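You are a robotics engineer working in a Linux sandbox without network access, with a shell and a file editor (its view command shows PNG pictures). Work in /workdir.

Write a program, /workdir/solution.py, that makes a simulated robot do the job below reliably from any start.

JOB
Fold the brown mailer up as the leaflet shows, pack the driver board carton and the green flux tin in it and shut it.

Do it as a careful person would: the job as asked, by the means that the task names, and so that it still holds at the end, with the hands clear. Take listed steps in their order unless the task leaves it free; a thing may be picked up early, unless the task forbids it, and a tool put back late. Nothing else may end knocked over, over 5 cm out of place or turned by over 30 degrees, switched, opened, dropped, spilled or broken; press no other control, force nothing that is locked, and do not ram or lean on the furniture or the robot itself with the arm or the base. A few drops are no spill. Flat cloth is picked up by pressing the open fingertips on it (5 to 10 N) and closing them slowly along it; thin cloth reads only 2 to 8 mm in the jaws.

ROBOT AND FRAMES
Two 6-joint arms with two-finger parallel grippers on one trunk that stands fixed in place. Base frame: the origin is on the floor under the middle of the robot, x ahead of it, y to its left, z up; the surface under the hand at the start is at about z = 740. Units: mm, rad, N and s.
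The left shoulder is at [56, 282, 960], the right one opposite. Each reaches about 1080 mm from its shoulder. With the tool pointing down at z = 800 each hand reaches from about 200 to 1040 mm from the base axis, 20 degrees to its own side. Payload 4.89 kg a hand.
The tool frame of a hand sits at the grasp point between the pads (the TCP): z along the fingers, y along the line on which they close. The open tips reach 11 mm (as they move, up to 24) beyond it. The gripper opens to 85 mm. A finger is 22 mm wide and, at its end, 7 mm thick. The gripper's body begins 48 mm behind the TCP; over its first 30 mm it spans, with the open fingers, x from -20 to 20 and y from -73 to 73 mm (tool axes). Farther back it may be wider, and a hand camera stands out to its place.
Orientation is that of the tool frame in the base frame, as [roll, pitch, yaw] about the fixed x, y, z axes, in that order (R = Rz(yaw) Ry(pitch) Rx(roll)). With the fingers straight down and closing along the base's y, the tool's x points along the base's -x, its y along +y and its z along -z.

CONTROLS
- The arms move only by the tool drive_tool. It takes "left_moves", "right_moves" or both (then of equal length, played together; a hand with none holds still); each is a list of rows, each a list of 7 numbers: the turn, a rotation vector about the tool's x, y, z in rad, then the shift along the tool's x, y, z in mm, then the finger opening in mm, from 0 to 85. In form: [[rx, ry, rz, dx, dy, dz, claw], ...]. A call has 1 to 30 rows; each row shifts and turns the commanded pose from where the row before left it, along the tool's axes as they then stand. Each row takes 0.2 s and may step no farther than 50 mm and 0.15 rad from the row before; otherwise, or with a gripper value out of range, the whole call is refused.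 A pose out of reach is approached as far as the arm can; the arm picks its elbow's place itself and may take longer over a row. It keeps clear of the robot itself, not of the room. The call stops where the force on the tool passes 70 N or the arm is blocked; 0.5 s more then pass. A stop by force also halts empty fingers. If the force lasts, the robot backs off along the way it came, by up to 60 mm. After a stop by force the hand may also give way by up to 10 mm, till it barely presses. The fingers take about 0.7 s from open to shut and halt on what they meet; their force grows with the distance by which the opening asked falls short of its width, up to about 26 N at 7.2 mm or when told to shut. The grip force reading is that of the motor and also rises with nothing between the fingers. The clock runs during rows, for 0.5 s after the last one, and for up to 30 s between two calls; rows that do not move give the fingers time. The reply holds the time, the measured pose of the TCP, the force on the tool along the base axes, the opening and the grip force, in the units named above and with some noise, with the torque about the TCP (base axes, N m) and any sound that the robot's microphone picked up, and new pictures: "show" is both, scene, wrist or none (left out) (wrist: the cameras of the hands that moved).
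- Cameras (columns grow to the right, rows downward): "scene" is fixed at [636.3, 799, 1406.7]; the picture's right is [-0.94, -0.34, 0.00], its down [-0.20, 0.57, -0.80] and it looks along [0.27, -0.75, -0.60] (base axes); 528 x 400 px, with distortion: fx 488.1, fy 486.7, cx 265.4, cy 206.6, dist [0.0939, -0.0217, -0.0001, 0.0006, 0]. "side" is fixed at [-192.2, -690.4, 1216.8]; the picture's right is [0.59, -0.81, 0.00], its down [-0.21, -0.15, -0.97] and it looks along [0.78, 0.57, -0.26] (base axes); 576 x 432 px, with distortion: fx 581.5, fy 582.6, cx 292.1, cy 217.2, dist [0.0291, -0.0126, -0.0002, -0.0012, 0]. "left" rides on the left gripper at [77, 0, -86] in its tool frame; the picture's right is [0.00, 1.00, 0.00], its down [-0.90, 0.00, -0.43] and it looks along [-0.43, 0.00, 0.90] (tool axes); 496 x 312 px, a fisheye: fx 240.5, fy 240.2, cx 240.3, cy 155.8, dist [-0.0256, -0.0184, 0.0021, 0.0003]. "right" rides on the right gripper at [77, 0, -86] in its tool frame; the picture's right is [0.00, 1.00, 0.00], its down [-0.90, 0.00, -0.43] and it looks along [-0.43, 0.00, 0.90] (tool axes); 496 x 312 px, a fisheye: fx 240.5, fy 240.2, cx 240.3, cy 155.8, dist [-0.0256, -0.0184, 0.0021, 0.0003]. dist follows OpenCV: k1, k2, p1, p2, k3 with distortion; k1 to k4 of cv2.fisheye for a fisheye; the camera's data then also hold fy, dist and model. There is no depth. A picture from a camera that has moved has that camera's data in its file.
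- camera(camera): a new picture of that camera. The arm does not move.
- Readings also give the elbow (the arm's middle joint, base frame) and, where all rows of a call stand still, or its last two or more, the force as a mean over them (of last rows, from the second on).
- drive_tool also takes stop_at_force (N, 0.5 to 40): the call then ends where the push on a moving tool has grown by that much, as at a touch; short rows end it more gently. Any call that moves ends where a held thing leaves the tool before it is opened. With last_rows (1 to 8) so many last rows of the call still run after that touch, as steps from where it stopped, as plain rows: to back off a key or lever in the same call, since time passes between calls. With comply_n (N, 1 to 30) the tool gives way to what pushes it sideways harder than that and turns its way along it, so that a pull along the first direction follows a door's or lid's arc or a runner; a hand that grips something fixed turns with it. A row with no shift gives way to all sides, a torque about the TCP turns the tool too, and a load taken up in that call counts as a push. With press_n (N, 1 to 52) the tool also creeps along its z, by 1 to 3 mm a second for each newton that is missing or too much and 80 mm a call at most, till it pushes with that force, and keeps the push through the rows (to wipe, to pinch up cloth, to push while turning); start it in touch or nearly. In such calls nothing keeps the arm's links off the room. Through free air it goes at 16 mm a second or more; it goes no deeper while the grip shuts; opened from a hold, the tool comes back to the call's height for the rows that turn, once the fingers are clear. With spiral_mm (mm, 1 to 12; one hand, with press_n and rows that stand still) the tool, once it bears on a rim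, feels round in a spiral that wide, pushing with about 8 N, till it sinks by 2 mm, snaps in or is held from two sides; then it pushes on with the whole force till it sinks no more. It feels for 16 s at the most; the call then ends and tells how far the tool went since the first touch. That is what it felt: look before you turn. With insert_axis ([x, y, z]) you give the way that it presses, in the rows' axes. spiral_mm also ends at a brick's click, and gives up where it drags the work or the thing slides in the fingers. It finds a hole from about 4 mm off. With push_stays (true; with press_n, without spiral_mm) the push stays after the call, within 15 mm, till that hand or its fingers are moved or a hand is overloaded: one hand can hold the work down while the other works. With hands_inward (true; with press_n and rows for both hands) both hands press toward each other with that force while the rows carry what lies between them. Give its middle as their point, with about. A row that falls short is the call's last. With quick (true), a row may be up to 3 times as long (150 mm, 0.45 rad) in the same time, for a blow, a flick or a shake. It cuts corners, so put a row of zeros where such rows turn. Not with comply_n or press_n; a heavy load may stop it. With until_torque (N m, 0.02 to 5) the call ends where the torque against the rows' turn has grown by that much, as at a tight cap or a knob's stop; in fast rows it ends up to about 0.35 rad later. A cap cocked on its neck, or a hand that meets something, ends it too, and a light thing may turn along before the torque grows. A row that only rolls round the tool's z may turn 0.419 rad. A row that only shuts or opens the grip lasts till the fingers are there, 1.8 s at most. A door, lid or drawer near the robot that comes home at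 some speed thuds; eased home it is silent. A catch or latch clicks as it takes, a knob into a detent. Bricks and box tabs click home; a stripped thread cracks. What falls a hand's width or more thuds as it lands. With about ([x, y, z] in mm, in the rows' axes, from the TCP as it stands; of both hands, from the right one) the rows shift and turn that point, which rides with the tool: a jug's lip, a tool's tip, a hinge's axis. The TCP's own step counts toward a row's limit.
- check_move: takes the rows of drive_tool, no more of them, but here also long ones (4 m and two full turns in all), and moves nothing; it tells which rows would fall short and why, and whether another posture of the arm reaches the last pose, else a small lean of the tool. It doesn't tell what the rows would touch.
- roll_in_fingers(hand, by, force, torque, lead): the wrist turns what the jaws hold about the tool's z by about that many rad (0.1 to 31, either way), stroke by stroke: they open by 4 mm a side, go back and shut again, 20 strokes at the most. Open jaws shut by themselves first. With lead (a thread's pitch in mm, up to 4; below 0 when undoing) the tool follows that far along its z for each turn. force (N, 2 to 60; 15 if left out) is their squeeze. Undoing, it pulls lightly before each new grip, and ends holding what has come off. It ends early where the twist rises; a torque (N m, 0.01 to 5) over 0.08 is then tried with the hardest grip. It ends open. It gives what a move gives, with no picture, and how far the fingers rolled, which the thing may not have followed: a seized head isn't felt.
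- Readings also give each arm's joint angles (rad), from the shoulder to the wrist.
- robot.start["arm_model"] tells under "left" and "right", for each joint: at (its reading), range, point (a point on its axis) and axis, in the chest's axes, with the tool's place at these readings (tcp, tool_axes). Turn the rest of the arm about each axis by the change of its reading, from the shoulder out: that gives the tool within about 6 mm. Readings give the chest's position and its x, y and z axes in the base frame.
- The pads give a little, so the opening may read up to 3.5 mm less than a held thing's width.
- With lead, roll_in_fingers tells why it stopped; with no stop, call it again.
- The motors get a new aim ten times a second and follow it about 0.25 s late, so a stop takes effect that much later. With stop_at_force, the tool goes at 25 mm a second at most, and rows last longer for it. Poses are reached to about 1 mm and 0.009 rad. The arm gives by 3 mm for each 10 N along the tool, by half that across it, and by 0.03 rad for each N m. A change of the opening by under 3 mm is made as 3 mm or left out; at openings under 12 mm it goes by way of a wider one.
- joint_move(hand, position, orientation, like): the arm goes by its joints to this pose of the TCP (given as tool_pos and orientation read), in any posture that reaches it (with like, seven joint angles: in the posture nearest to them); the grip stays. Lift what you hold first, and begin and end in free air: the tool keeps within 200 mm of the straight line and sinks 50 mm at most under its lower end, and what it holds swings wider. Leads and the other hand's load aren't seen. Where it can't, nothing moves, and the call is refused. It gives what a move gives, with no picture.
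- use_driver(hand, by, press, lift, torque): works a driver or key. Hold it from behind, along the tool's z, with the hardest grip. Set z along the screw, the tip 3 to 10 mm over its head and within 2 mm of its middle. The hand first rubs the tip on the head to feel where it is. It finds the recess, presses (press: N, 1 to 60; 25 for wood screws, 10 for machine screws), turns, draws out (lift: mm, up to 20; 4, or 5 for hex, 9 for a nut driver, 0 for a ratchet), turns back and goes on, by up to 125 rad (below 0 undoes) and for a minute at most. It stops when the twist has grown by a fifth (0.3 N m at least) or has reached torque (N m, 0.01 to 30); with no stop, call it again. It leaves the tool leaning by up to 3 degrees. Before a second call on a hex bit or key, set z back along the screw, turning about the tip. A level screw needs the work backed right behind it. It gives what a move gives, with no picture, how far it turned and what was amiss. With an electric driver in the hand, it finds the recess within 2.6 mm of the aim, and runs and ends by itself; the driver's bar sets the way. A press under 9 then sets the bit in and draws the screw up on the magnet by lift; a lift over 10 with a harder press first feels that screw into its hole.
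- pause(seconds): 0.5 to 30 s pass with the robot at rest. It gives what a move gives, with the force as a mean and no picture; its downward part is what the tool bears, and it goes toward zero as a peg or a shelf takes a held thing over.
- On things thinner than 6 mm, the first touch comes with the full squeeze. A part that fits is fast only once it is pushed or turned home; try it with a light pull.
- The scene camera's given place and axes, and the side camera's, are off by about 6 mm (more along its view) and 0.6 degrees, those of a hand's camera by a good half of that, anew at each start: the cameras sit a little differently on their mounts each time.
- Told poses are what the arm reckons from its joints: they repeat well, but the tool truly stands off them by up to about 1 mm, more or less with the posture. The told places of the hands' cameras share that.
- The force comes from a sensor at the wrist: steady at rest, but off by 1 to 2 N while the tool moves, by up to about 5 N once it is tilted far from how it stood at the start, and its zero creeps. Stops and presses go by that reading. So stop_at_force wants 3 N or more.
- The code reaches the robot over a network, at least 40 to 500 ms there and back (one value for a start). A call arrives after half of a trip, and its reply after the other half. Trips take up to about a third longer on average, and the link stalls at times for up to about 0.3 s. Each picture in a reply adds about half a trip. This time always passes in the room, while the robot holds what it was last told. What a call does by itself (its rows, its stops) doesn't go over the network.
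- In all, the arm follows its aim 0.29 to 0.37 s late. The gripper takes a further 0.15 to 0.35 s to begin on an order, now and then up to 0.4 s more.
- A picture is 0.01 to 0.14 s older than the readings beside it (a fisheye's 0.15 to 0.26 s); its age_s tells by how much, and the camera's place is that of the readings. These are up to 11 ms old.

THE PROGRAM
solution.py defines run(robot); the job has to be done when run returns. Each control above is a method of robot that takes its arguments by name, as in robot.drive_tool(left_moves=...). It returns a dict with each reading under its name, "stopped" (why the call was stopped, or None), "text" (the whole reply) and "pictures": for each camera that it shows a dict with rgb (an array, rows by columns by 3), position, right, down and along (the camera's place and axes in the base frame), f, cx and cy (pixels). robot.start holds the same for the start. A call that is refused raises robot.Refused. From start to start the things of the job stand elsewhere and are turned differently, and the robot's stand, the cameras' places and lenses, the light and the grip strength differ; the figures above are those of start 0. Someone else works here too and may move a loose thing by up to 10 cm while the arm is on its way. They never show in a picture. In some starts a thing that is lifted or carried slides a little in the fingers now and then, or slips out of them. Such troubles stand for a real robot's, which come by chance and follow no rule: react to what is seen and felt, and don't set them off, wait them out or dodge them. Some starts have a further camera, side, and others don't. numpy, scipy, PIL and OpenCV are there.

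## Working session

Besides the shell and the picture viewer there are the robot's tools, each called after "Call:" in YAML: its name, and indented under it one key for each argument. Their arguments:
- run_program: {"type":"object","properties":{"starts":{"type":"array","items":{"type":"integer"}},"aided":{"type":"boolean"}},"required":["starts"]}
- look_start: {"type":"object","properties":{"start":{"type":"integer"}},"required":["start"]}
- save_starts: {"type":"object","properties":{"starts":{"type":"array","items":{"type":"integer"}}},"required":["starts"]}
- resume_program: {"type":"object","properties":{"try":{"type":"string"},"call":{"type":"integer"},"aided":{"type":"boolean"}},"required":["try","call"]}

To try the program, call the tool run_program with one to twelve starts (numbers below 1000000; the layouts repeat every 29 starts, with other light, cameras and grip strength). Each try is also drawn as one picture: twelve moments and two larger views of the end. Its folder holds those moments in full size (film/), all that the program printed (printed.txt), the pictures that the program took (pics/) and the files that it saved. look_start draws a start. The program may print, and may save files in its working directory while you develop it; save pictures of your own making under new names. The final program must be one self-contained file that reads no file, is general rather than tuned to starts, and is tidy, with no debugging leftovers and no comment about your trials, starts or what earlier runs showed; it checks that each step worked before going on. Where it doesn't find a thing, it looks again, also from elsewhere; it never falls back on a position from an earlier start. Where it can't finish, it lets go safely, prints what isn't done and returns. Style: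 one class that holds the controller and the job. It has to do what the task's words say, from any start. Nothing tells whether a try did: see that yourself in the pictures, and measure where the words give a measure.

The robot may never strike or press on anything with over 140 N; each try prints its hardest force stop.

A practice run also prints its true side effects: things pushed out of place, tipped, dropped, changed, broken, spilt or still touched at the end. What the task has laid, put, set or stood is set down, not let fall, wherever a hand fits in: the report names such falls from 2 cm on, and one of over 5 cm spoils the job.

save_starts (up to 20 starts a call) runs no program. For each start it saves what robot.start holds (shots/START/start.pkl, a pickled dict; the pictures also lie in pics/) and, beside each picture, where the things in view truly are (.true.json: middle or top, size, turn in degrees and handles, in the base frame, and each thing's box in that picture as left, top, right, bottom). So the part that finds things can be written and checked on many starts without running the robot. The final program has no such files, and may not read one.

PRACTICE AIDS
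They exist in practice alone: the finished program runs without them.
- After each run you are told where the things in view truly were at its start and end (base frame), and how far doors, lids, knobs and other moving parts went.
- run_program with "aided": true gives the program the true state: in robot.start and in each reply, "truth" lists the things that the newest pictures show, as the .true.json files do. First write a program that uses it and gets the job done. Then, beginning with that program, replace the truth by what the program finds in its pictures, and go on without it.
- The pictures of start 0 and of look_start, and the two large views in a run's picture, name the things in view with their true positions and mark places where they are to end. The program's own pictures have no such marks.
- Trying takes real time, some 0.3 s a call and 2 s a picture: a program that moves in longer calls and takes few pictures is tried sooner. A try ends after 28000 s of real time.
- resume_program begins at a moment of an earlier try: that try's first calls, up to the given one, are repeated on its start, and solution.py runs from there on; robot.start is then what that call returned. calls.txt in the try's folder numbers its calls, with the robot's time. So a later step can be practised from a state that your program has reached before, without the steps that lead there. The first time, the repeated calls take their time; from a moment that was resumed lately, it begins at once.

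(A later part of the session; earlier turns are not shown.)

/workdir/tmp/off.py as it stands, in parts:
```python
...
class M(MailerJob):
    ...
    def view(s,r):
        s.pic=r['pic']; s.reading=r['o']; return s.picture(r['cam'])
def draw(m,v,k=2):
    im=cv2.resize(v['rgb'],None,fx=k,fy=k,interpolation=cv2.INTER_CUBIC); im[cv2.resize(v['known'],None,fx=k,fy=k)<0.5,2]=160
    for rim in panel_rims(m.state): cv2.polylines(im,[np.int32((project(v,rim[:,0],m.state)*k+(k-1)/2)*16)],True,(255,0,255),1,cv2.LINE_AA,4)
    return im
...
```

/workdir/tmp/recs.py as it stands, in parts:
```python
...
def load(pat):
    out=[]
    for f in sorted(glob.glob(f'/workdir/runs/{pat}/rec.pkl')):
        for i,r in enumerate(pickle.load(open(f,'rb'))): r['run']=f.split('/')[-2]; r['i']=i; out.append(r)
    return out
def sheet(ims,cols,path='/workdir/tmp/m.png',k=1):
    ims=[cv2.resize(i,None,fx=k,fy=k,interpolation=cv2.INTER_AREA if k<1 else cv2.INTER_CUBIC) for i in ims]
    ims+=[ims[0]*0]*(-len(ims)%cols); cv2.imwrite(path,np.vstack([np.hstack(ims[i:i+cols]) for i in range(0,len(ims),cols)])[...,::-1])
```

```bash
cd /workdir && sed -n 270,530p src/e_job.py; cat dev/wrap.py; cat go.sh lg3.sh
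```

```text
            return self.at((55, -56.5 - y, 1.5 + z), axes)

        first = 0 if self.state['front wall'] < 55 else 60
        if first == 0 and self.state['x'] - self.edge > 65:
            raise Failed('the front wall does not overhang the table')
        axes, low = lean(-12, -23), lean(30, -55)
        below = [self.at((120, -135, 50), low), self.at((100, -135, -22), low), on_wall(0, 4)]
        self.drive({LEFT: [self.at((-80, -50, 190), axes)], RIGHT: [on_wall(first, 30)] if first else below})
        self.pin(LEFT, -65, 31, axes, 35)
        self.move(RIGHT, *map(on_wall, np.linspace(first + 5, 154, 18)))
        self.move(RIGHT, on_wall(154, -11), step=4, hold=12)
        self.move(RIGHT, on_wall(150, 3), on_wall(125), on_wall(100, 3), on_wall(85, 20),
                  self.at((90, -110, 85), lean(25, -40)), self.resting(RIGHT))
        self.move(LEFT, self.at((-68, 5, 80), axes), self.at((-80, -40, 190), axes))
        self.state.update({'front wall': 89, 'left front ear': -20, 'right front ear': -20})
        self.inspect('above', 'front wall')
        self.expect('front wall', 84)

    def carry(self, hand, overhang):
        """Slides the held mailer, squarely, until its middle is so far from the table's edge."""
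        tcp, axes, gap = self.aim[hand]
        tcp, axes = (tcp - self.point(0, 0, 0)) @ self.box_axes(), self.box_axes().T @ axes
        self.state.update(x=self.edge + overhang, y=FOLD_Y - 5, yaw=FOLD_YAW)
        self.move(hand, (self.point(*tcp), self.box_axes() @ axes, gap), step=12)

    def pull_to_edge(self):
        """Draws the mailer by its front wall to where the side walls overhang the table's edge."""
        for _ in range(3):
            if abs(self.state['x'] - self.edge - 26) < 3 and abs(wrap(self.state['yaw'] - FOLD_YAW)) < 2 \
                    and abs(self.state['y'] - FOLD_Y) < 20:
                return
            axes, clear = lean(-15, 0, -90), self.at((-60, -40, 130), lean(-25, -4, -30), 50)
            self.move(LEFT, clear, self.at((-30, -60, 90), axes, 50), self.at((-30, -60, 30), axes, 50))
            self.move(LEFT, self.at((-30, -57, 30), axes), hold=3)
            self.carry(LEFT, 26)
            self.move(LEFT, shifted(self.aim[LEFT], gap=30), hold=3)
            self.move(LEFT, self.at((-30, -57, 90), axes, 30), self.at((-60, -40, 130), lean(-25, -4, -30), 30))
            self.inspect('above')
        raise Failed('the mailer does not come to the edge of the table')

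    def fold_ears(self, hand):
        """Folds in the front and back ear on one side, well past square, as they spring back."""
        k = SIDE[hand]
        self.steady(OTHER[hand])
        for name, end in ((f'{hand} front ear', -1), (f'{hand} back ear', 1)):
            def on_ear(angle, off=0, radius=38, z=16):
                axes = lean(k * 50, end * np.interp(angle, [0, 90], [15, 0]))
                normal = vec(*on_arc(angle, 0, 1), 0) * (k, -end, 0)
                x, y = on_arc(angle, radius, standoff(axes, normal) + off)
                return self.at((k * (90 + x), end * (58 - y), z), axes)

            self.move(hand, on_ear(-45, 10, 85, 70), on_ear(-45, 10, 75), on_ear(-45, 8))
            self.move(hand, *map(on_ear, np.linspace(-35, 156, 16)), hold=10)
            self.move(hand, *map(on_ear, np.linspace(137, 60, 5)), on_ear(60, 25, 38, 30), on_ear(60, 60, 38, 70))
            self.state[name] = 90
        self.move(hand, self.resting(hand))
        self.inspect(hand, f'{hand} front ear', f'{hand} back ear')
        self.move(hand, self.resting(hand))
        self.expect(f'{hand} front ear', 45)
        self.expect(f'{hand} back ear', 45)

    def square_walls(self, hand):
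        """Nudges the front and back wall upright; leaning out, their ears would prop the side wall up."""
        k = SIDE[hand]
        for end in (-1, 1):
            def outside(x, off, z=42):
                axes = lean(k * 48, end * 22)
                return self.at((k * x, end * (56.5 + standoff(axes, end * Y) + off), z), axes)

            self.move(hand, outside(160, 25, 110), outside(74, 20), outside(74, 8))
            self.move(hand, outside(74, -5), outside(74, -5), outside(74, 6), step=3)
            self.move(hand, outside(74, 20), outside(160, 25, 110))

    def fold_side_wall(self, hand):
        """Lifts a side wall by its overhanging corner, rolls it over the ears and presses its tabs home."""
        k, creases = SIDE[hand], [f'{hand} {name}' for name in ('outer wall', 'wall top', 'inner wall')]
        first, second, grips = (20, 60, (45, 66)) if self.state[creases[0]] > 20 else (0, 10, (106, 106))
        self.steady(OTHER[hand])

        def under(angle, off=0, out=0):
            axes = lean(k * np.interp(angle, [0, 45, 95], [58, 55, 30]), -5, k * np.interp(angle, [35, 95], [0, 90]))
            nx, nz = on_arc(angle, 0, 1)
            radius = np.interp(angle, [55, 90], grips) + out
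            x, z = on_arc(angle, radius, standoff(axes, vec(k * nx, 0, nz)) + off + np.interp(angle, [0, 40], [9, 0]))
            y = np.interp(angle, [15, 45], [self.edge - 21 - self.point(k * (93 + radius), 0, 0)[0], -38])
            return self.at((k * (93 + x), y, 1.5 + z), axes)

        def on_top(x, z, outward=5, y=-20):
            return self.at((k * x, y, z), lean(k * outward, -3, k * 90))

        def over(angle):
            outward = np.interp(angle, [0, 90, 140], [30, 15, 0])
            nx, nz = on_arc(90 + angle, 0, 1)
            x, z = on_arc(90 + angle, np.interp(angle, [0, 60, 120], [48, 44, 53]),
                          standoff(lean(outward, -3, 90), vec(nx, 0, nz)))
            return on_top(np.interp(angle, [0, 90, 180], [93, 89, 86.1]) + x, 59.7 + z, outward,
                          np.interp(angle, [0, 120], [-36, -20]))

        if not self.stands(OTHER[hand]):
            self.square_walls(hand)
        beside = under(first, 5, 40)
        self.move(hand, shifted(beside, 90 * Z), beside)
        self.state.update(zip(creases, (39, 34, 52)))
        self.move(hand, under(first, 5), *map(under, np.linspace(first, 90, 12)), step=20)
        self.move(hand, *map(over, np.linspace(second, 135, 12)), on_top(47, 18, -14, -12), on_top(55, 10, -14, -8), step=15)
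        self.heard = ''
        if not self.stands(OTHER[hand]):
            self.press(OTHER[hand], 45)
        self.move(hand, on_top(76, 16, -14, -8), step=4)
        self.press(hand, 22, (k, 0, 0.2), hold=8)
        self.press(hand, 20, k * X, hold=8, wipe=-10 * Z)
        self.move(hand, on_top(40, 25, -14, -8))
        self.move(hand, on_top(55, 75, y=-8), on_top(80, 72, y=-6), on_top(80, 64, y=-6), step=20)
        self.press(hand, 28, hold=8)
        self.move(hand, shifted(self.aim[hand], 45 * Z))
        self.move(hand, self.at((k * 130, -30, 140), lean(k * 20, -5, k * 45)), self.resting(hand))
        if 'click' not in self.heard:
            raise Failed(f'the tabs of the {hand} wall did not click home')
        self.state.update(dict.fromkeys(creases, 90))
        if not self.stands(OTHER[hand]):
            self.withdraw(OTHER[hand])
        self.inspect('above')

    def fold_flap(self):
        """Pinches the tuck flap from the side and creases it, the lid leaning back a little."""
        self.steady(RIGHT)
        upright = lean(-45, 0, 90)

        def on_flap(angle, gap=0, out=0):
            lid = rot(X, -np.interp(angle, [40, 105], [0, 13]))
            flap = lid @ rot(X, angle)
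            tip = vec(0, 57.5, 59.5) + 109.5 * lid[:, 2] + flap @ (vec(-48, 0, 24) - upright[:, 2] * out)
            return shifted(self.at(tip, flap @ upright), gap=gap)

        self.move(LEFT, self.at((-150, -20, 230), lean(-35, 0), 40), on_flap(0, 40, 70), on_flap(0, 40))
        self.move(LEFT, on_flap(0), hold=3)
        self.move(LEFT, *map(on_flap, np.linspace(7, 105, 15)), hold=10)
        self.move(LEFT, *map(on_flap, np.linspace(98, 60, 7)), on_flap(58, 24), hold=3)
        self.move(LEFT, on_flap(58, 24, 70), self.at((-150, -50, 260), lean(-30, -10, 30)))
        self.state['flap'] = 55
        self.inspect('above', 'flap')
        self.expect('flap', 35)

    def fold_wing(self, hand):
        k = SIDE[hand]
        self.steady(OTHER[hand])

        def on_wing(angle, off=0, radius=32, z=87):
            axes = lean(k * np.interp(angle, [90, 170], [55, 35]), np.interp(angle, [0, 90, 170], [15, -10, -42]))
            normal = vec(*on_arc(angle, 0, 1), 0) * (k, -1, 0)
            x, y = on_arc(angle, radius, standoff(axes, normal) + off)
            return self.at((k * (82 + x), 58 - y, z), axes)

        self.move(hand, self.resting(hand), on_wing(40, 30, 110, 170), on_wing(0, 15, 85), on_wing(0, 10))
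        self.move(hand, *map(on_wing, np.linspace(0, 168, 17)), on_wing(168, -8), hold=15)
        self.move(hand, *map(on_wing, np.linspace(158, 80, 7)), on_wing(80, 50), self.resting(hand))
        self.state[f'{hand} wing'] = 95
        self.inspect(hand, f'{hand} wing')
        self.move(hand, self.resting(hand))
        self.expect(f'{hand} wing', 70)

    def push_onto_table(self):
        self.steady(LEFT)
        self.carry(LEFT, 100)
        self.withdraw(LEFT)

    def shut_lid(self):
        """The left hand's two fingers curl the flap, lower the lid and tuck it in; the right holds the box."""
        def fingers(front, back):
            span = back - front
            return self.at((front + back) / 2, lean(0, -np.degrees(np.arctan2(span[2], span[1])), -90), np.linalg.norm(span))

        def astride(rise, curl=112, slack=0):
            """One finger on the flap and one on the lid, which rises at an angle from its crease."""
            (c, s), (flap_c, flap_s) = cos_sin(rise), cos_sin(rise - curl)
            crease, normal = vec(0, 57, 59.5), vec(0, s, c)
            front = crease + vec(0, -109.5 * c - 35 * flap_c + 1.5 * flap_s + np.clip(37 * flap_s, 0, 7.5),
                                 109.5 * s + 35 * flap_s + 1.5 * flap_c)
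            toward = vec(0, *cos_sin(np.interp(rise, [22, 60, 90], [26, 8, 0])))
            return fingers(front, front + toward * (1.5 + slack - (front - crease) @ normal) / (toward @ normal))

        ledge = lean(25, 0, 90)
        self.move(RIGHT, self.at((170, -20, 130), lean(35, -10, 30)), self.at((125, -20, 120), ledge),
                  self.at((99, 0, 75), ledge), self.at((99, 0, 62), ledge))
        self.press(RIGHT, 25)
        start = astride(90, 45, 12)
        self.move(LEFT, self.at((-60, -40, 270), lean(-15, 0, -60), start[2]), shifted(start, 30 * Z), start)
        self.move(LEFT, *(astride(90, curl, np.interp(curl, [45, 90, 112], [12, 8, 1])) for curl in np.linspace(52, 112, 9)))
        self.move(LEFT, *map(astride, np.r_[86:49:-4, 47:31:-3, 30:19:-2]), step=5, hold=2)
        self.move(LEFT, fingers(vec(0, -56, 72), vec(0, -15, 84)), fingers(vec(0, -68, 66), vec(0, -19, 74)),
                  fingers(vec(0, -74, 48), vec(0, -25, 56)), step=4, hold=10)
        self.move(LEFT, fingers(vec(0, -74, 68), vec(0, -25, 76)), fingers(vec(0, -90, 108), vec(0, -41, 116)), step=6)
        self.withdraw(RIGHT)
        self.state.update(lid=90, flap=90)
        self.inspect('above', 'lid')
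        self.move(LEFT, self.resting(LEFT))
        self.inspect('level', 'lid')
        self.move(LEFT, self.resting(LEFT))
        self.expect('lid', 85)

    # ---- the job ----

    def clear_hands(self):
        """Sets down what is carried and takes both hands away."""
        if self.carrier and self.gap(self.carrier) > 10:
            tcp, axes, gap = self.aim[self.carrier]
            self.set_down((vec(*tcp[:2], TABLE_Z + 25), axes, gap))
        self.carrier = None
        for hand in sorted(SIDE, key=lambda hand: hand == self.holder):
            with suppress(Failed, self.robot.Refused):
                self.withdraw(hand)

    def attempt(self, step, *arguments):
        """Does a step, and after a mishap does it again from clear hands."""
        for tries_left in (2, 1, 0):
            try:
                return step(*arguments)
            except (Failed, self.robot.Refused):
                self.clear_hands()
                if not tries_left:
                    raise

    def steps(self):
        return [
            ('clear the way', self.clear_the_way),
            ('bring the mailer to the edge of the table', self.place_blank),
            ('raise the back wall', self.raise_back_wall),
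            ('crease the back wall', self.crease_back_wall),
            ('fold the front wall', self.fold_front_wall),
            ('let the side walls overhang', self.pull_to_edge),
            ('fold the right ears', self.fold_ears, RIGHT),
            ('fold the right wall', self.fold_side_wall, RIGHT),
            ('fold the left ears', self.fold_ears, LEFT),
            ('fold the left wall', self.fold_side_wall, LEFT),
            ('fold the tuck flap', self.fold_flap),
            ('fold the left wing', self.fold_wing, LEFT),
            ('fold the right wing', self.fold_wing, RIGHT),
            ('push the box onto the table', self.push_onto_table),
            (f'pack the {CARTON}', self.pack, CARTON),
            (f'pack the {TIN}', self.pack, TIN),
            ('shut the lid', self.shut_lid)]

    def run(self):
        steps = self.steps()
        while steps:
            try:
                self.attempt(*steps[0][1:])
            except (Failed, self.robot.Refused) as trouble:
                print(f'Stopped, as {trouble}. Not done: {", ".join(step[0] for step in steps)}.')
                return
            steps.pop(0)
        print('The mailer is folded, packed and shut.')


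def run(robot):
    MailerJob(robot).run()


# ======== dev wrapper ========
import pickle, sys, traceback, zlib, base64
np.set_printoptions(precision=1, suppress=True, linewidth=200)
CFG = dict(override=False, first=0, last=99, snap=None)
SHORT = lambda n: ''.join(w[0] if w != 'wing' else 'W' for w in n.split()) + ('p' if n == 'flap' else '')
class Quit(Exception): pass
class Proxy:
    def __init__(s, r, job): s.r = r; s.start = r.start; s.Refused = r.Refused; s.n = 0; s.job = job
    def __getattr__(s, k):
        def f(**kw):
            s.n += 1; o = getattr(s.r, k)(**kw); s.job.take(o); return o
        return f
class Dev(MailerJob):
    def __init__(s, r):
        s.parts = {}; s.rec = []; s.stage = 'init'; s.take(r.start)
        start = r.start
        if CFG['snap']:
            snap = pickle.loads(zlib.decompress(base64.b64decode(CFG['snap'])))
            p = Proxy(r, s); p.start = dict(snap['start'], **{k: v for k, v in start.items() if k != 'arm_model'})
            super().__init__(p)
            s.__dict__.update(snap['vars'])
        else: super().__init__(Proxy(r, s))
        s.start0 = {k: s.robot.start[k] for k in s.robot.start if k != 'pictures' and k != 'truth'}
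    def take(s, o):
        for t in o.get('truth') or []: s.parts[t['name'].replace('brown mailer ', '').replace('tuck ', '').replace('lid wing', 'wing')] = t
    def out(s, *a):
        with open('log.txt', 'a') as f: print(*a, file=f)
    def true(s):
        m = s.parts.get('brown mailer')
        if not m: return {}
        return dict({n: t['now'] for n, t in s.parts.items() if n in PANELS and 'now' in t}, x=m['centre'][0], y=m['centre'][1], yaw=m['yaw'])
    def tline(s):
        t = s.true()
        if not t: return ''
        m = s.parts['brown mailer']; d = (vec(*m['centre']) - s.point(0, 0, 0)) @ s.box_axes()
        return f"box({d[0]:.0f} {d[1]:.0f} {d[2]:.0f}){wrap(t['yaw']-s.state['yaw']):.1f}" + (f" t{m['tilt']}" if m['tilt'] else '') + ' ' + ' '.join(
            f'{SHORT(n)}={t[n]:.0f}' for n in PANELS if n in t and abs(t[n] - s.state[n]) > CFG.get('tol', 4))
    def drive(s, paths, *a, **kw):
        f = sys._getframe(1)
        while f.f_code.co_name in ('move', 'drive', 'press'): f = f.f_back
        try: return super().drive(paths, *a, **kw)
        finally:
            o = s.reading; t = f"  {s.robot.n} {o['clock']:.0f}s {f.f_code.co_name}:{f.f_lineno}"; Q = s.box_axes(); v = lambda x: '(' + ' '.join(f'{c:.0f}' for c in x) + ')'
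            for h in SIDE:
                p, R = s.measured(h); t += ' ' + h[0].upper()
                if h in paths: t += v((p + R[:, 2] * tip_length(min(85, s.gap(h))) - s.point(0, 0, 0)) @ Q) + f'g{s.gap(h):.0f}'
                t += 'F' + v(vec(*o[h + '_ft_force']) @ Q)
            s.out(t, s.tline(), o.get('heard') or '', ('STOP ' + o['stopped'][11:110]) if o['stopped'] else '')
    def picture(s, hand):
        v = super().picture(hand); f = sys._getframe(1); names = []
        while f: names.append(f.f_code.co_name); f = f.f_back
        s.rec.append(dict(tag=s.stage, by=names[:5], cam=hand, n=s.robot.n, state=dict(s.state), edge=s.edge, tint=dict(s.table_tint), parts=dict(s.parts), true=s.true(),
                          pic={k: v[k] for k in v if k not in ('card', 'table', 'white', 'green', 'blue', 'known', 'warm')},
                          o={k: x for k, x in s.reading.items() if k.startswith(('left', 'right'))}))
        return v
    def fit_mailer(s, views, free):
        r = super().fit_mailer(views, free)
        if s.stage in ('clear_the_way', 'place_blank'): s.out(f'# fit {len(views)} share {r:.2f} at', vec(s.state['x'], s.state['y'], s.state['yaw']), s.tline())
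        return r
    def find_edge(s, views):
        r = super().find_edge(views); s.out('# edge', r, s.edge and round(s.edge, 1)); return r
    def find_item(s, name, *a, **kw):
        r = super().find_item(name, *a, **kw); t = s.parts.get(name)
        s.out('# item', name[-6:], r and (r[0], r[1]), t and ('true', t['centre'], t['yaw'], t['tilt'], 'inbox', (vec(*t['centre']) - s.point(0, 0, 0)) @ s.box_axes())); return r
    def choose_grip(s, *a):
        r = super().choose_grip(*a); s.out('# grip', r[0], round(r[1]), r[2]); return r
    def fit_folds(s, view, creases):
        r = super().fit_folds(view, creases)
        s.out(f'# look {r:.2f}', {SHORT(c): round(s.state[c]) for c in creases}, f"E={s.state['x']-s.edge:.0f}", s.tline())
        if CFG['override']:
            t = s.true(); s.state.update({k: t[k] for k in (*creases, 'x', 'y', 'yaw') if k in t})
        return r
    def clear_hands(s):
        s.out('# FAILED', repr(sys.exc_info()[1])[:200])
        if CFG.get('once'): raise Quit
        super().clear_hands()
    def attempt(s, step, *a):
        s.stage = step.__name__ + ''.join('_' + x.split()[-1] for x in a); s.i += 1
        s.out(f'## {s.i} {s.stage} call {s.robot.n} {s.reading["clock"]:.0f}s')
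        keep = {k: getattr(s, k) for k in ('aim', 'off_aim', 'holder', 'carrier', 'state', 'table_tint', 'edge', 'items', 'parts', 'reading')}
        keep['reading'] = {k: x for k, x in s.reading.items() if k not in ('pictures', 'truth')}
        pickle.dump(dict(vars=keep, start=s.start0, n=s.robot.n), open(f'snap{s.i}.pkl', 'wb'))
        try: return super().attempt(step, *a)
        finally: pickle.dump(s.rec, open('rec.pkl', 'wb'))
    def steps(s):
        s.i = CFG['first'] - 1
        return super().steps()[CFG['first']:CFG['last'] + 1]
def run(robot):
    j = Dev(robot)
    try: exp(j) if CFG.get('exp') else j.run()
    except Quit: pass
    except Exception: j.out(traceback.format_exc()); raise
    j.out('## end', f'{j.reading["clock"]:.0f}s', {SHORT(k): round(v) for k, v in j.true().items()})
# usage: go.sh 'override=True,last=5' [run_dir stage]
cd /workdir; cat src/[a-e]_*.py > tmp/final.py; cat tmp/final.py dev/wrap.py > solution.py
echo "CFG.update($1)" >> solution.py
if [ -n "$2" ]; then python3 - "$2" "$3" <<'P'
import sys,pickle,zlib,base64
b=open(f'runs/{sys.argv[1]}/snap{sys.argv[2]}.pkl','rb').read()
open('solution.py','a').write(f"CFG.update(first={sys.argv[2]},snap={base64.b64encode(zlib.compress(b))!r})\n"); print('resume at call',pickle.loads(b)['n'])
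P
fi
python3 -c "import ast;ast.parse(open('solution.py').read())"; date +%T
# lg3.sh run from to : compact log, showing only the deviations that changed
python3 - "$@" <<'P'
import sys,re
a,b=int(sys.argv[2]),int(sys.argv[3]); on=False; prev={}
for l in open(f'/workdir/runs/{sys.argv[1]}/log.txt'):
    m=re.match(r'## (\d+) ',l)
    if m: on=a<=int(m[1])<=b
    if not on: continue
    if l.startswith('  '):
        d=dict(re.findall(r' ([a-zA-Z]+)=(-?\d+)',l))
        l=re.sub(r' ([a-zA-Z]+)=(-?\d+)',lambda m:'' if m[1] in prev and abs(int(prev[m[1]])-int(m[2]))<2 else m[0],l)
        prev={k:(prev[k] if k in prev and abs(int(prev[k])-int(v))<2 else v) for k,v in d.items()}
        l=re.sub(r' [LR]F\(-?[0-3] -?[0-3] -?[0-3]\)','',l); l=re.sub(r'F\(-?[0-2] -?[0-2] -?[0-2]\)','',l)
        l=re.sub(r" \d+s "," ",l,count=1); l=re.sub(r'[a-z_]*([a-z_]{4}:)',r'\1',l,count=1).strip()
    print(l.rstrip()[:170])
P
```

```bash
cd /workdir && cat tmp/off.py tmp/rep.py; ls; ls runs 2>/dev/null | tail -20
```

```text
import sys,json,pickle,time; sys.path.insert(0,'/workdir/tmp')
from recs import *
exec(''.join(open(f).read() for f in sorted(glob.glob('/workdir/src/[a-e]_*.py')))); np.set_printoptions(precision=1,suppress=True,linewidth=200)
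class M(MailerJob):
    def __init__(s,r):
        s.state=dict(r['state']); s.table_tint=dict(r['tint']); s.robot=s; s.edge=r['edge']; s.items={}
    def camera(s,camera): return dict(pictures={camera:s.pic})
    def view(s,r):
        s.pic=r['pic']; s.reading=r['o']; return s.picture(r['cam'])
def draw(m,v,k=2):
    im=cv2.resize(v['rgb'],None,fx=k,fy=k,interpolation=cv2.INTER_CUBIC); im[cv2.resize(v['known'],None,fx=k,fy=k)<0.5,2]=160
    for rim in panel_rims(m.state): cv2.polylines(im,[np.int32((project(v,rim[:,0],m.state)*k+(k-1)/2)*16)],True,(255,0,255),1,cv2.LINE_AA,4)
    return im
def crop(m,v,p,r=40,k=3,maps=False):
    c=project(v,vec(*p),m.state); f=lambda a:cv2.resize(cv2.getRectSubPix(a,(2*r,2*r),(float(c[0]),float(c[1]))),None,fx=k,fy=k,interpolation=cv2.INTER_CUBIC)
    return f(np.uint8(255*np.dstack([v['white'],v['green']*.7+v['known']*.3,v['blue']])) if maps else v['rgb'])
A,B,C,D,J=['/workdir/src/'+f for f in('a_head.py','b_move.py','c_see.py','d_look.py','e_job.py')]
def rep(f,a,b):
    s=open(f).read(); assert s.count(a)==1,(f,a,s.count(a)); open(f,'w').write(s.replace(a,b))
def cut(f,a,b,new):
    """replace from the start of a up to the start of b"""
    s=open(f).read(); assert s.count(a)==1,(f,a,s.count(a)); i=s.index(a); j=s.index(b,i+1) if b else len(s); open(f,'w').write(s[:i]+new+s[j:])
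__pycache__
dev
go.sh
lg.sh
lg2.sh
lg3.sh
pics
runs
shots
solution.py
src
start0
tmp
035_start0
035_start13
035_start20
035_start28
035_start3
035_start9
036_start0
036_start13
036_start20
036_start28
036_start3
036_start9
037_start13
038_start13
039_start13
040_start13
041_start13
042_start13
043_start13
044_start13
```

```bash
cd /workdir && cat tmp/recs.py && cat > tmp/i1.py <<'E'
from off import *
R=load('044_start13')
for i,r in enumerate(R):
    t=r['true']; print(i,r['tag'],r['by'][1:4],r['cam'],r['n'])
R=load('036_start13')
for i,r in enumerate(R):
    if 'inspect' in r['by']: print(i,r['tag'],r['cam'],r['n'])
E
cd tmp && python3 i1.py
```

```text
import pickle,glob,numpy as np,cv2
def load(pat):
    out=[]
    for f in sorted(glob.glob(f'/workdir/runs/{pat}/rec.pkl')):
        for i,r in enumerate(pickle.load(open(f,'rb'))): r['run']=f.split('/')[-2]; r['i']=i; out.append(r)
    return out
def sheet(ims,cols,path='/workdir/tmp/m.png',k=1):
    ims=[cv2.resize(i,None,fx=k,fy=k,interpolation=cv2.INTER_AREA if k<1 else cv2.INTER_CUBIC) for i in ims]
    ims+=[ims[0]*0]*(-len(ims)%cols); cv2.imwrite(path,np.vstack([np.hstack(ims[i:i+cols]) for i in range(0,len(ims),cols)])[...,::-1])
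0 fold_side_wall_right ['look_from', 'inspect', 'fold_side_wall'] left 22
1 fold_ears_left ['look_from', 'inspect', 'fold_ears'] left 33
2 fold_side_wall_left ['look_from', 'inspect', 'fold_side_wall'] left 47
3 fold_flap ['look_from', 'inspect', 'fold_flap'] left 54
4 fold_wing_left ['look_from', 'inspect', 'fold_wing'] left 60
5 fold_wing_right ['look_from', 'inspect', 'fold_wing'] right 72
6 pack_carton ['look_from', 'inspect', 'pack'] left 79
7 pack_carton ['locate', 'pack', 'attempt'] right 82
8 pack_carton ['locate', 'pick', 'pack'] right 84
9 pack_carton ['pack', 'attempt', 'attempt'] right 86
10 pack_carton ['look_from', 'inspect', 'pack'] left 97
11 pack_tin ['look_from', 'inspect', 'pack'] left 99
12 pack_tin ['locate', 'pack', 'attempt'] right 102
13 pack_tin ['locate', 'pick', 'pack'] right 104
14 pack_tin ['pack', 'attempt', 'attempt'] right 106
15 pack_tin ['look_from', 'inspect', 'pack'] left 117
16 shut_lid ['look_from', 'inspect', 'shut_lid'] left 129
17 shut_lid ['look_from', 'inspect', 'shut_lid'] left 132
13 raise_back_wall left 52
14 crease_back_wall left 62
15 fold_front_wall left 71
16 pull_to_edge left 78
17 fold_ears_right right 89
```

View /workdir/runs/044_start13/film.png

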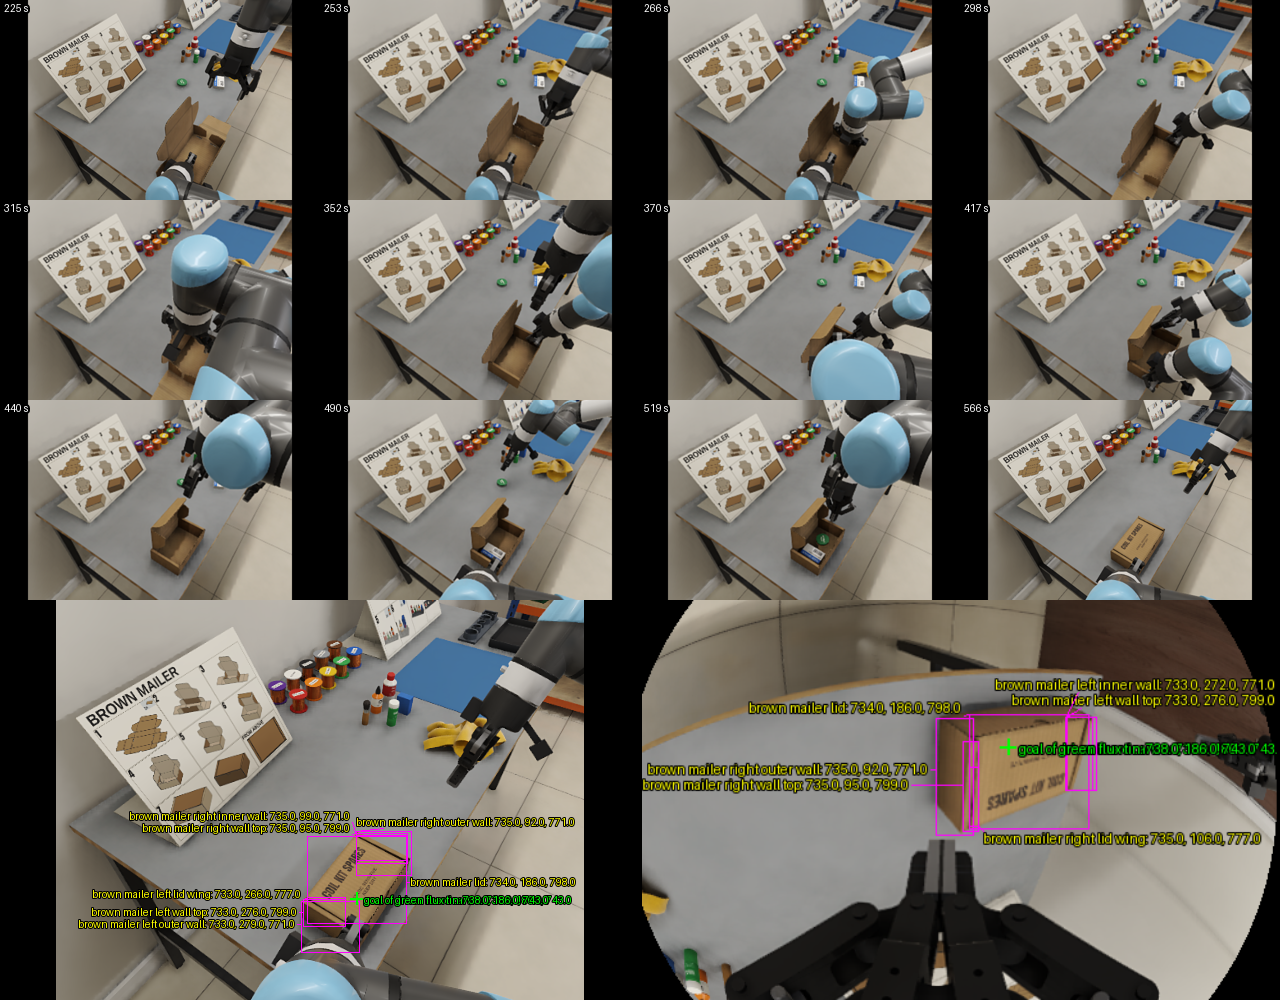

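```bash
cd /workdir/tmp && cat > i2.py <<'E'
from off import *
R=[r for r in load('036_start13')+load('044_start13') if 'inspect' in r['by']]
ims=[]
for r in R:
    m=M(r); v=m.view(r); m.state.update(r['true']); im=draw(m,v,1)
    im=v['rgb'].copy()
    cv2.putText(im,r['tag'],(5,20),0,.6,(255,255,0),1); ims.append(im[:,40:440])
sheet(ims,4)
E
python3 i2.py
```

```text
(no output)
```

View /workdir/tmp/m.png

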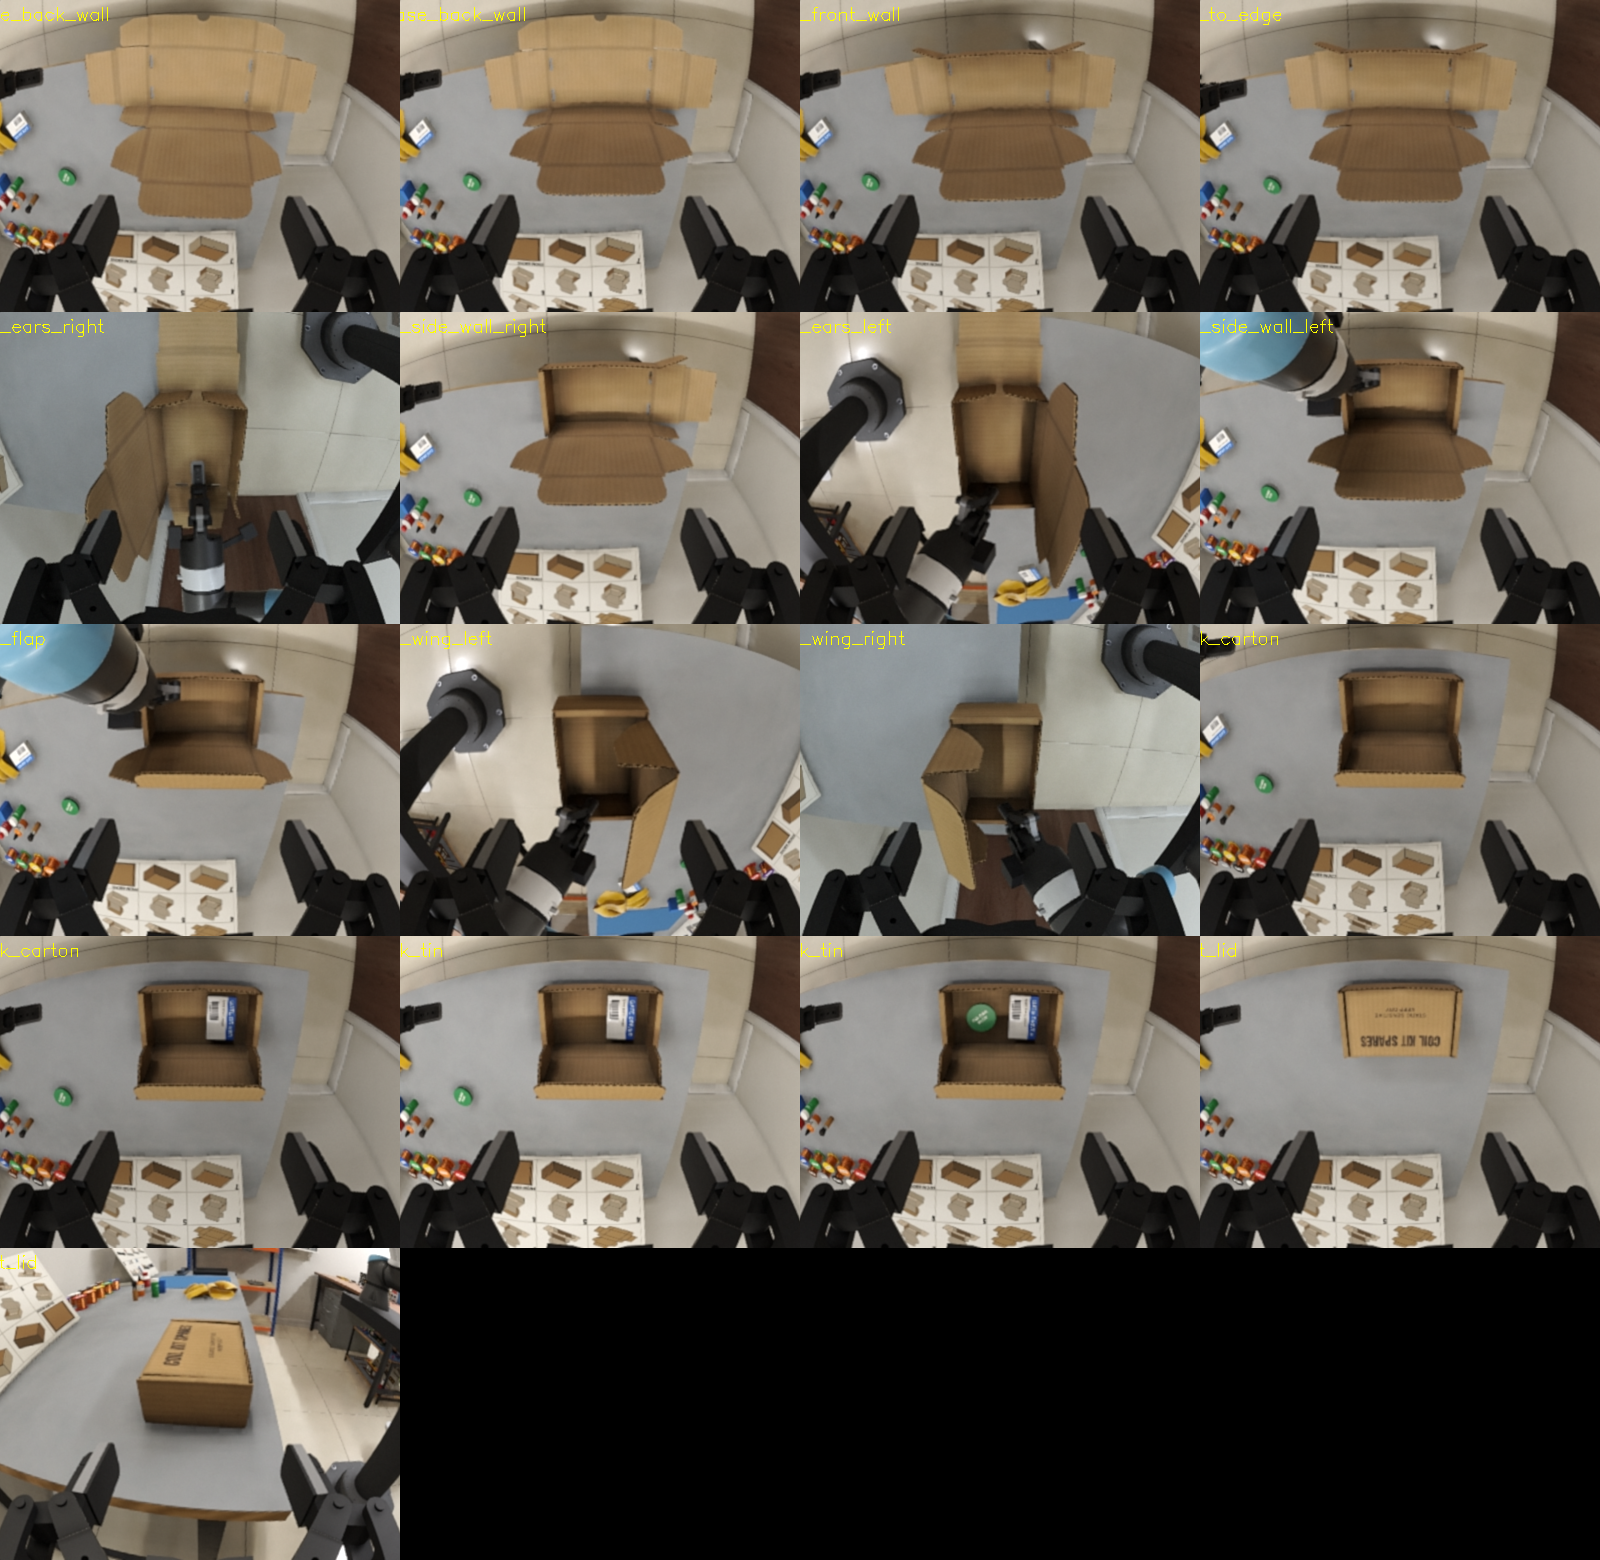

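```bash
cd /workdir/tmp && cat > i3.py <<'E'
from off import *
R=[r for r in load('036_start13')+load('044_start13') if 'inspect' in r['by']]
ims=[]
for r in R:
    m=M(r); v=m.view(r); m.state.update(r['true'])
    v['rgb']=np.uint8(np.dstack([v['card']*230,v['card']*160+v['table']*80,v['table']*80]))
    im=draw(m,v,1)
    cv2.putText(im,r['tag'],(45,20),0,.6,(255,255,0),1); ims.append(im[:,40:440])
sheet(ims[:8]+ims[9:12]+ims[14:],4,k=.9)
E
python3 i3.py
```

```text
(no output)
```

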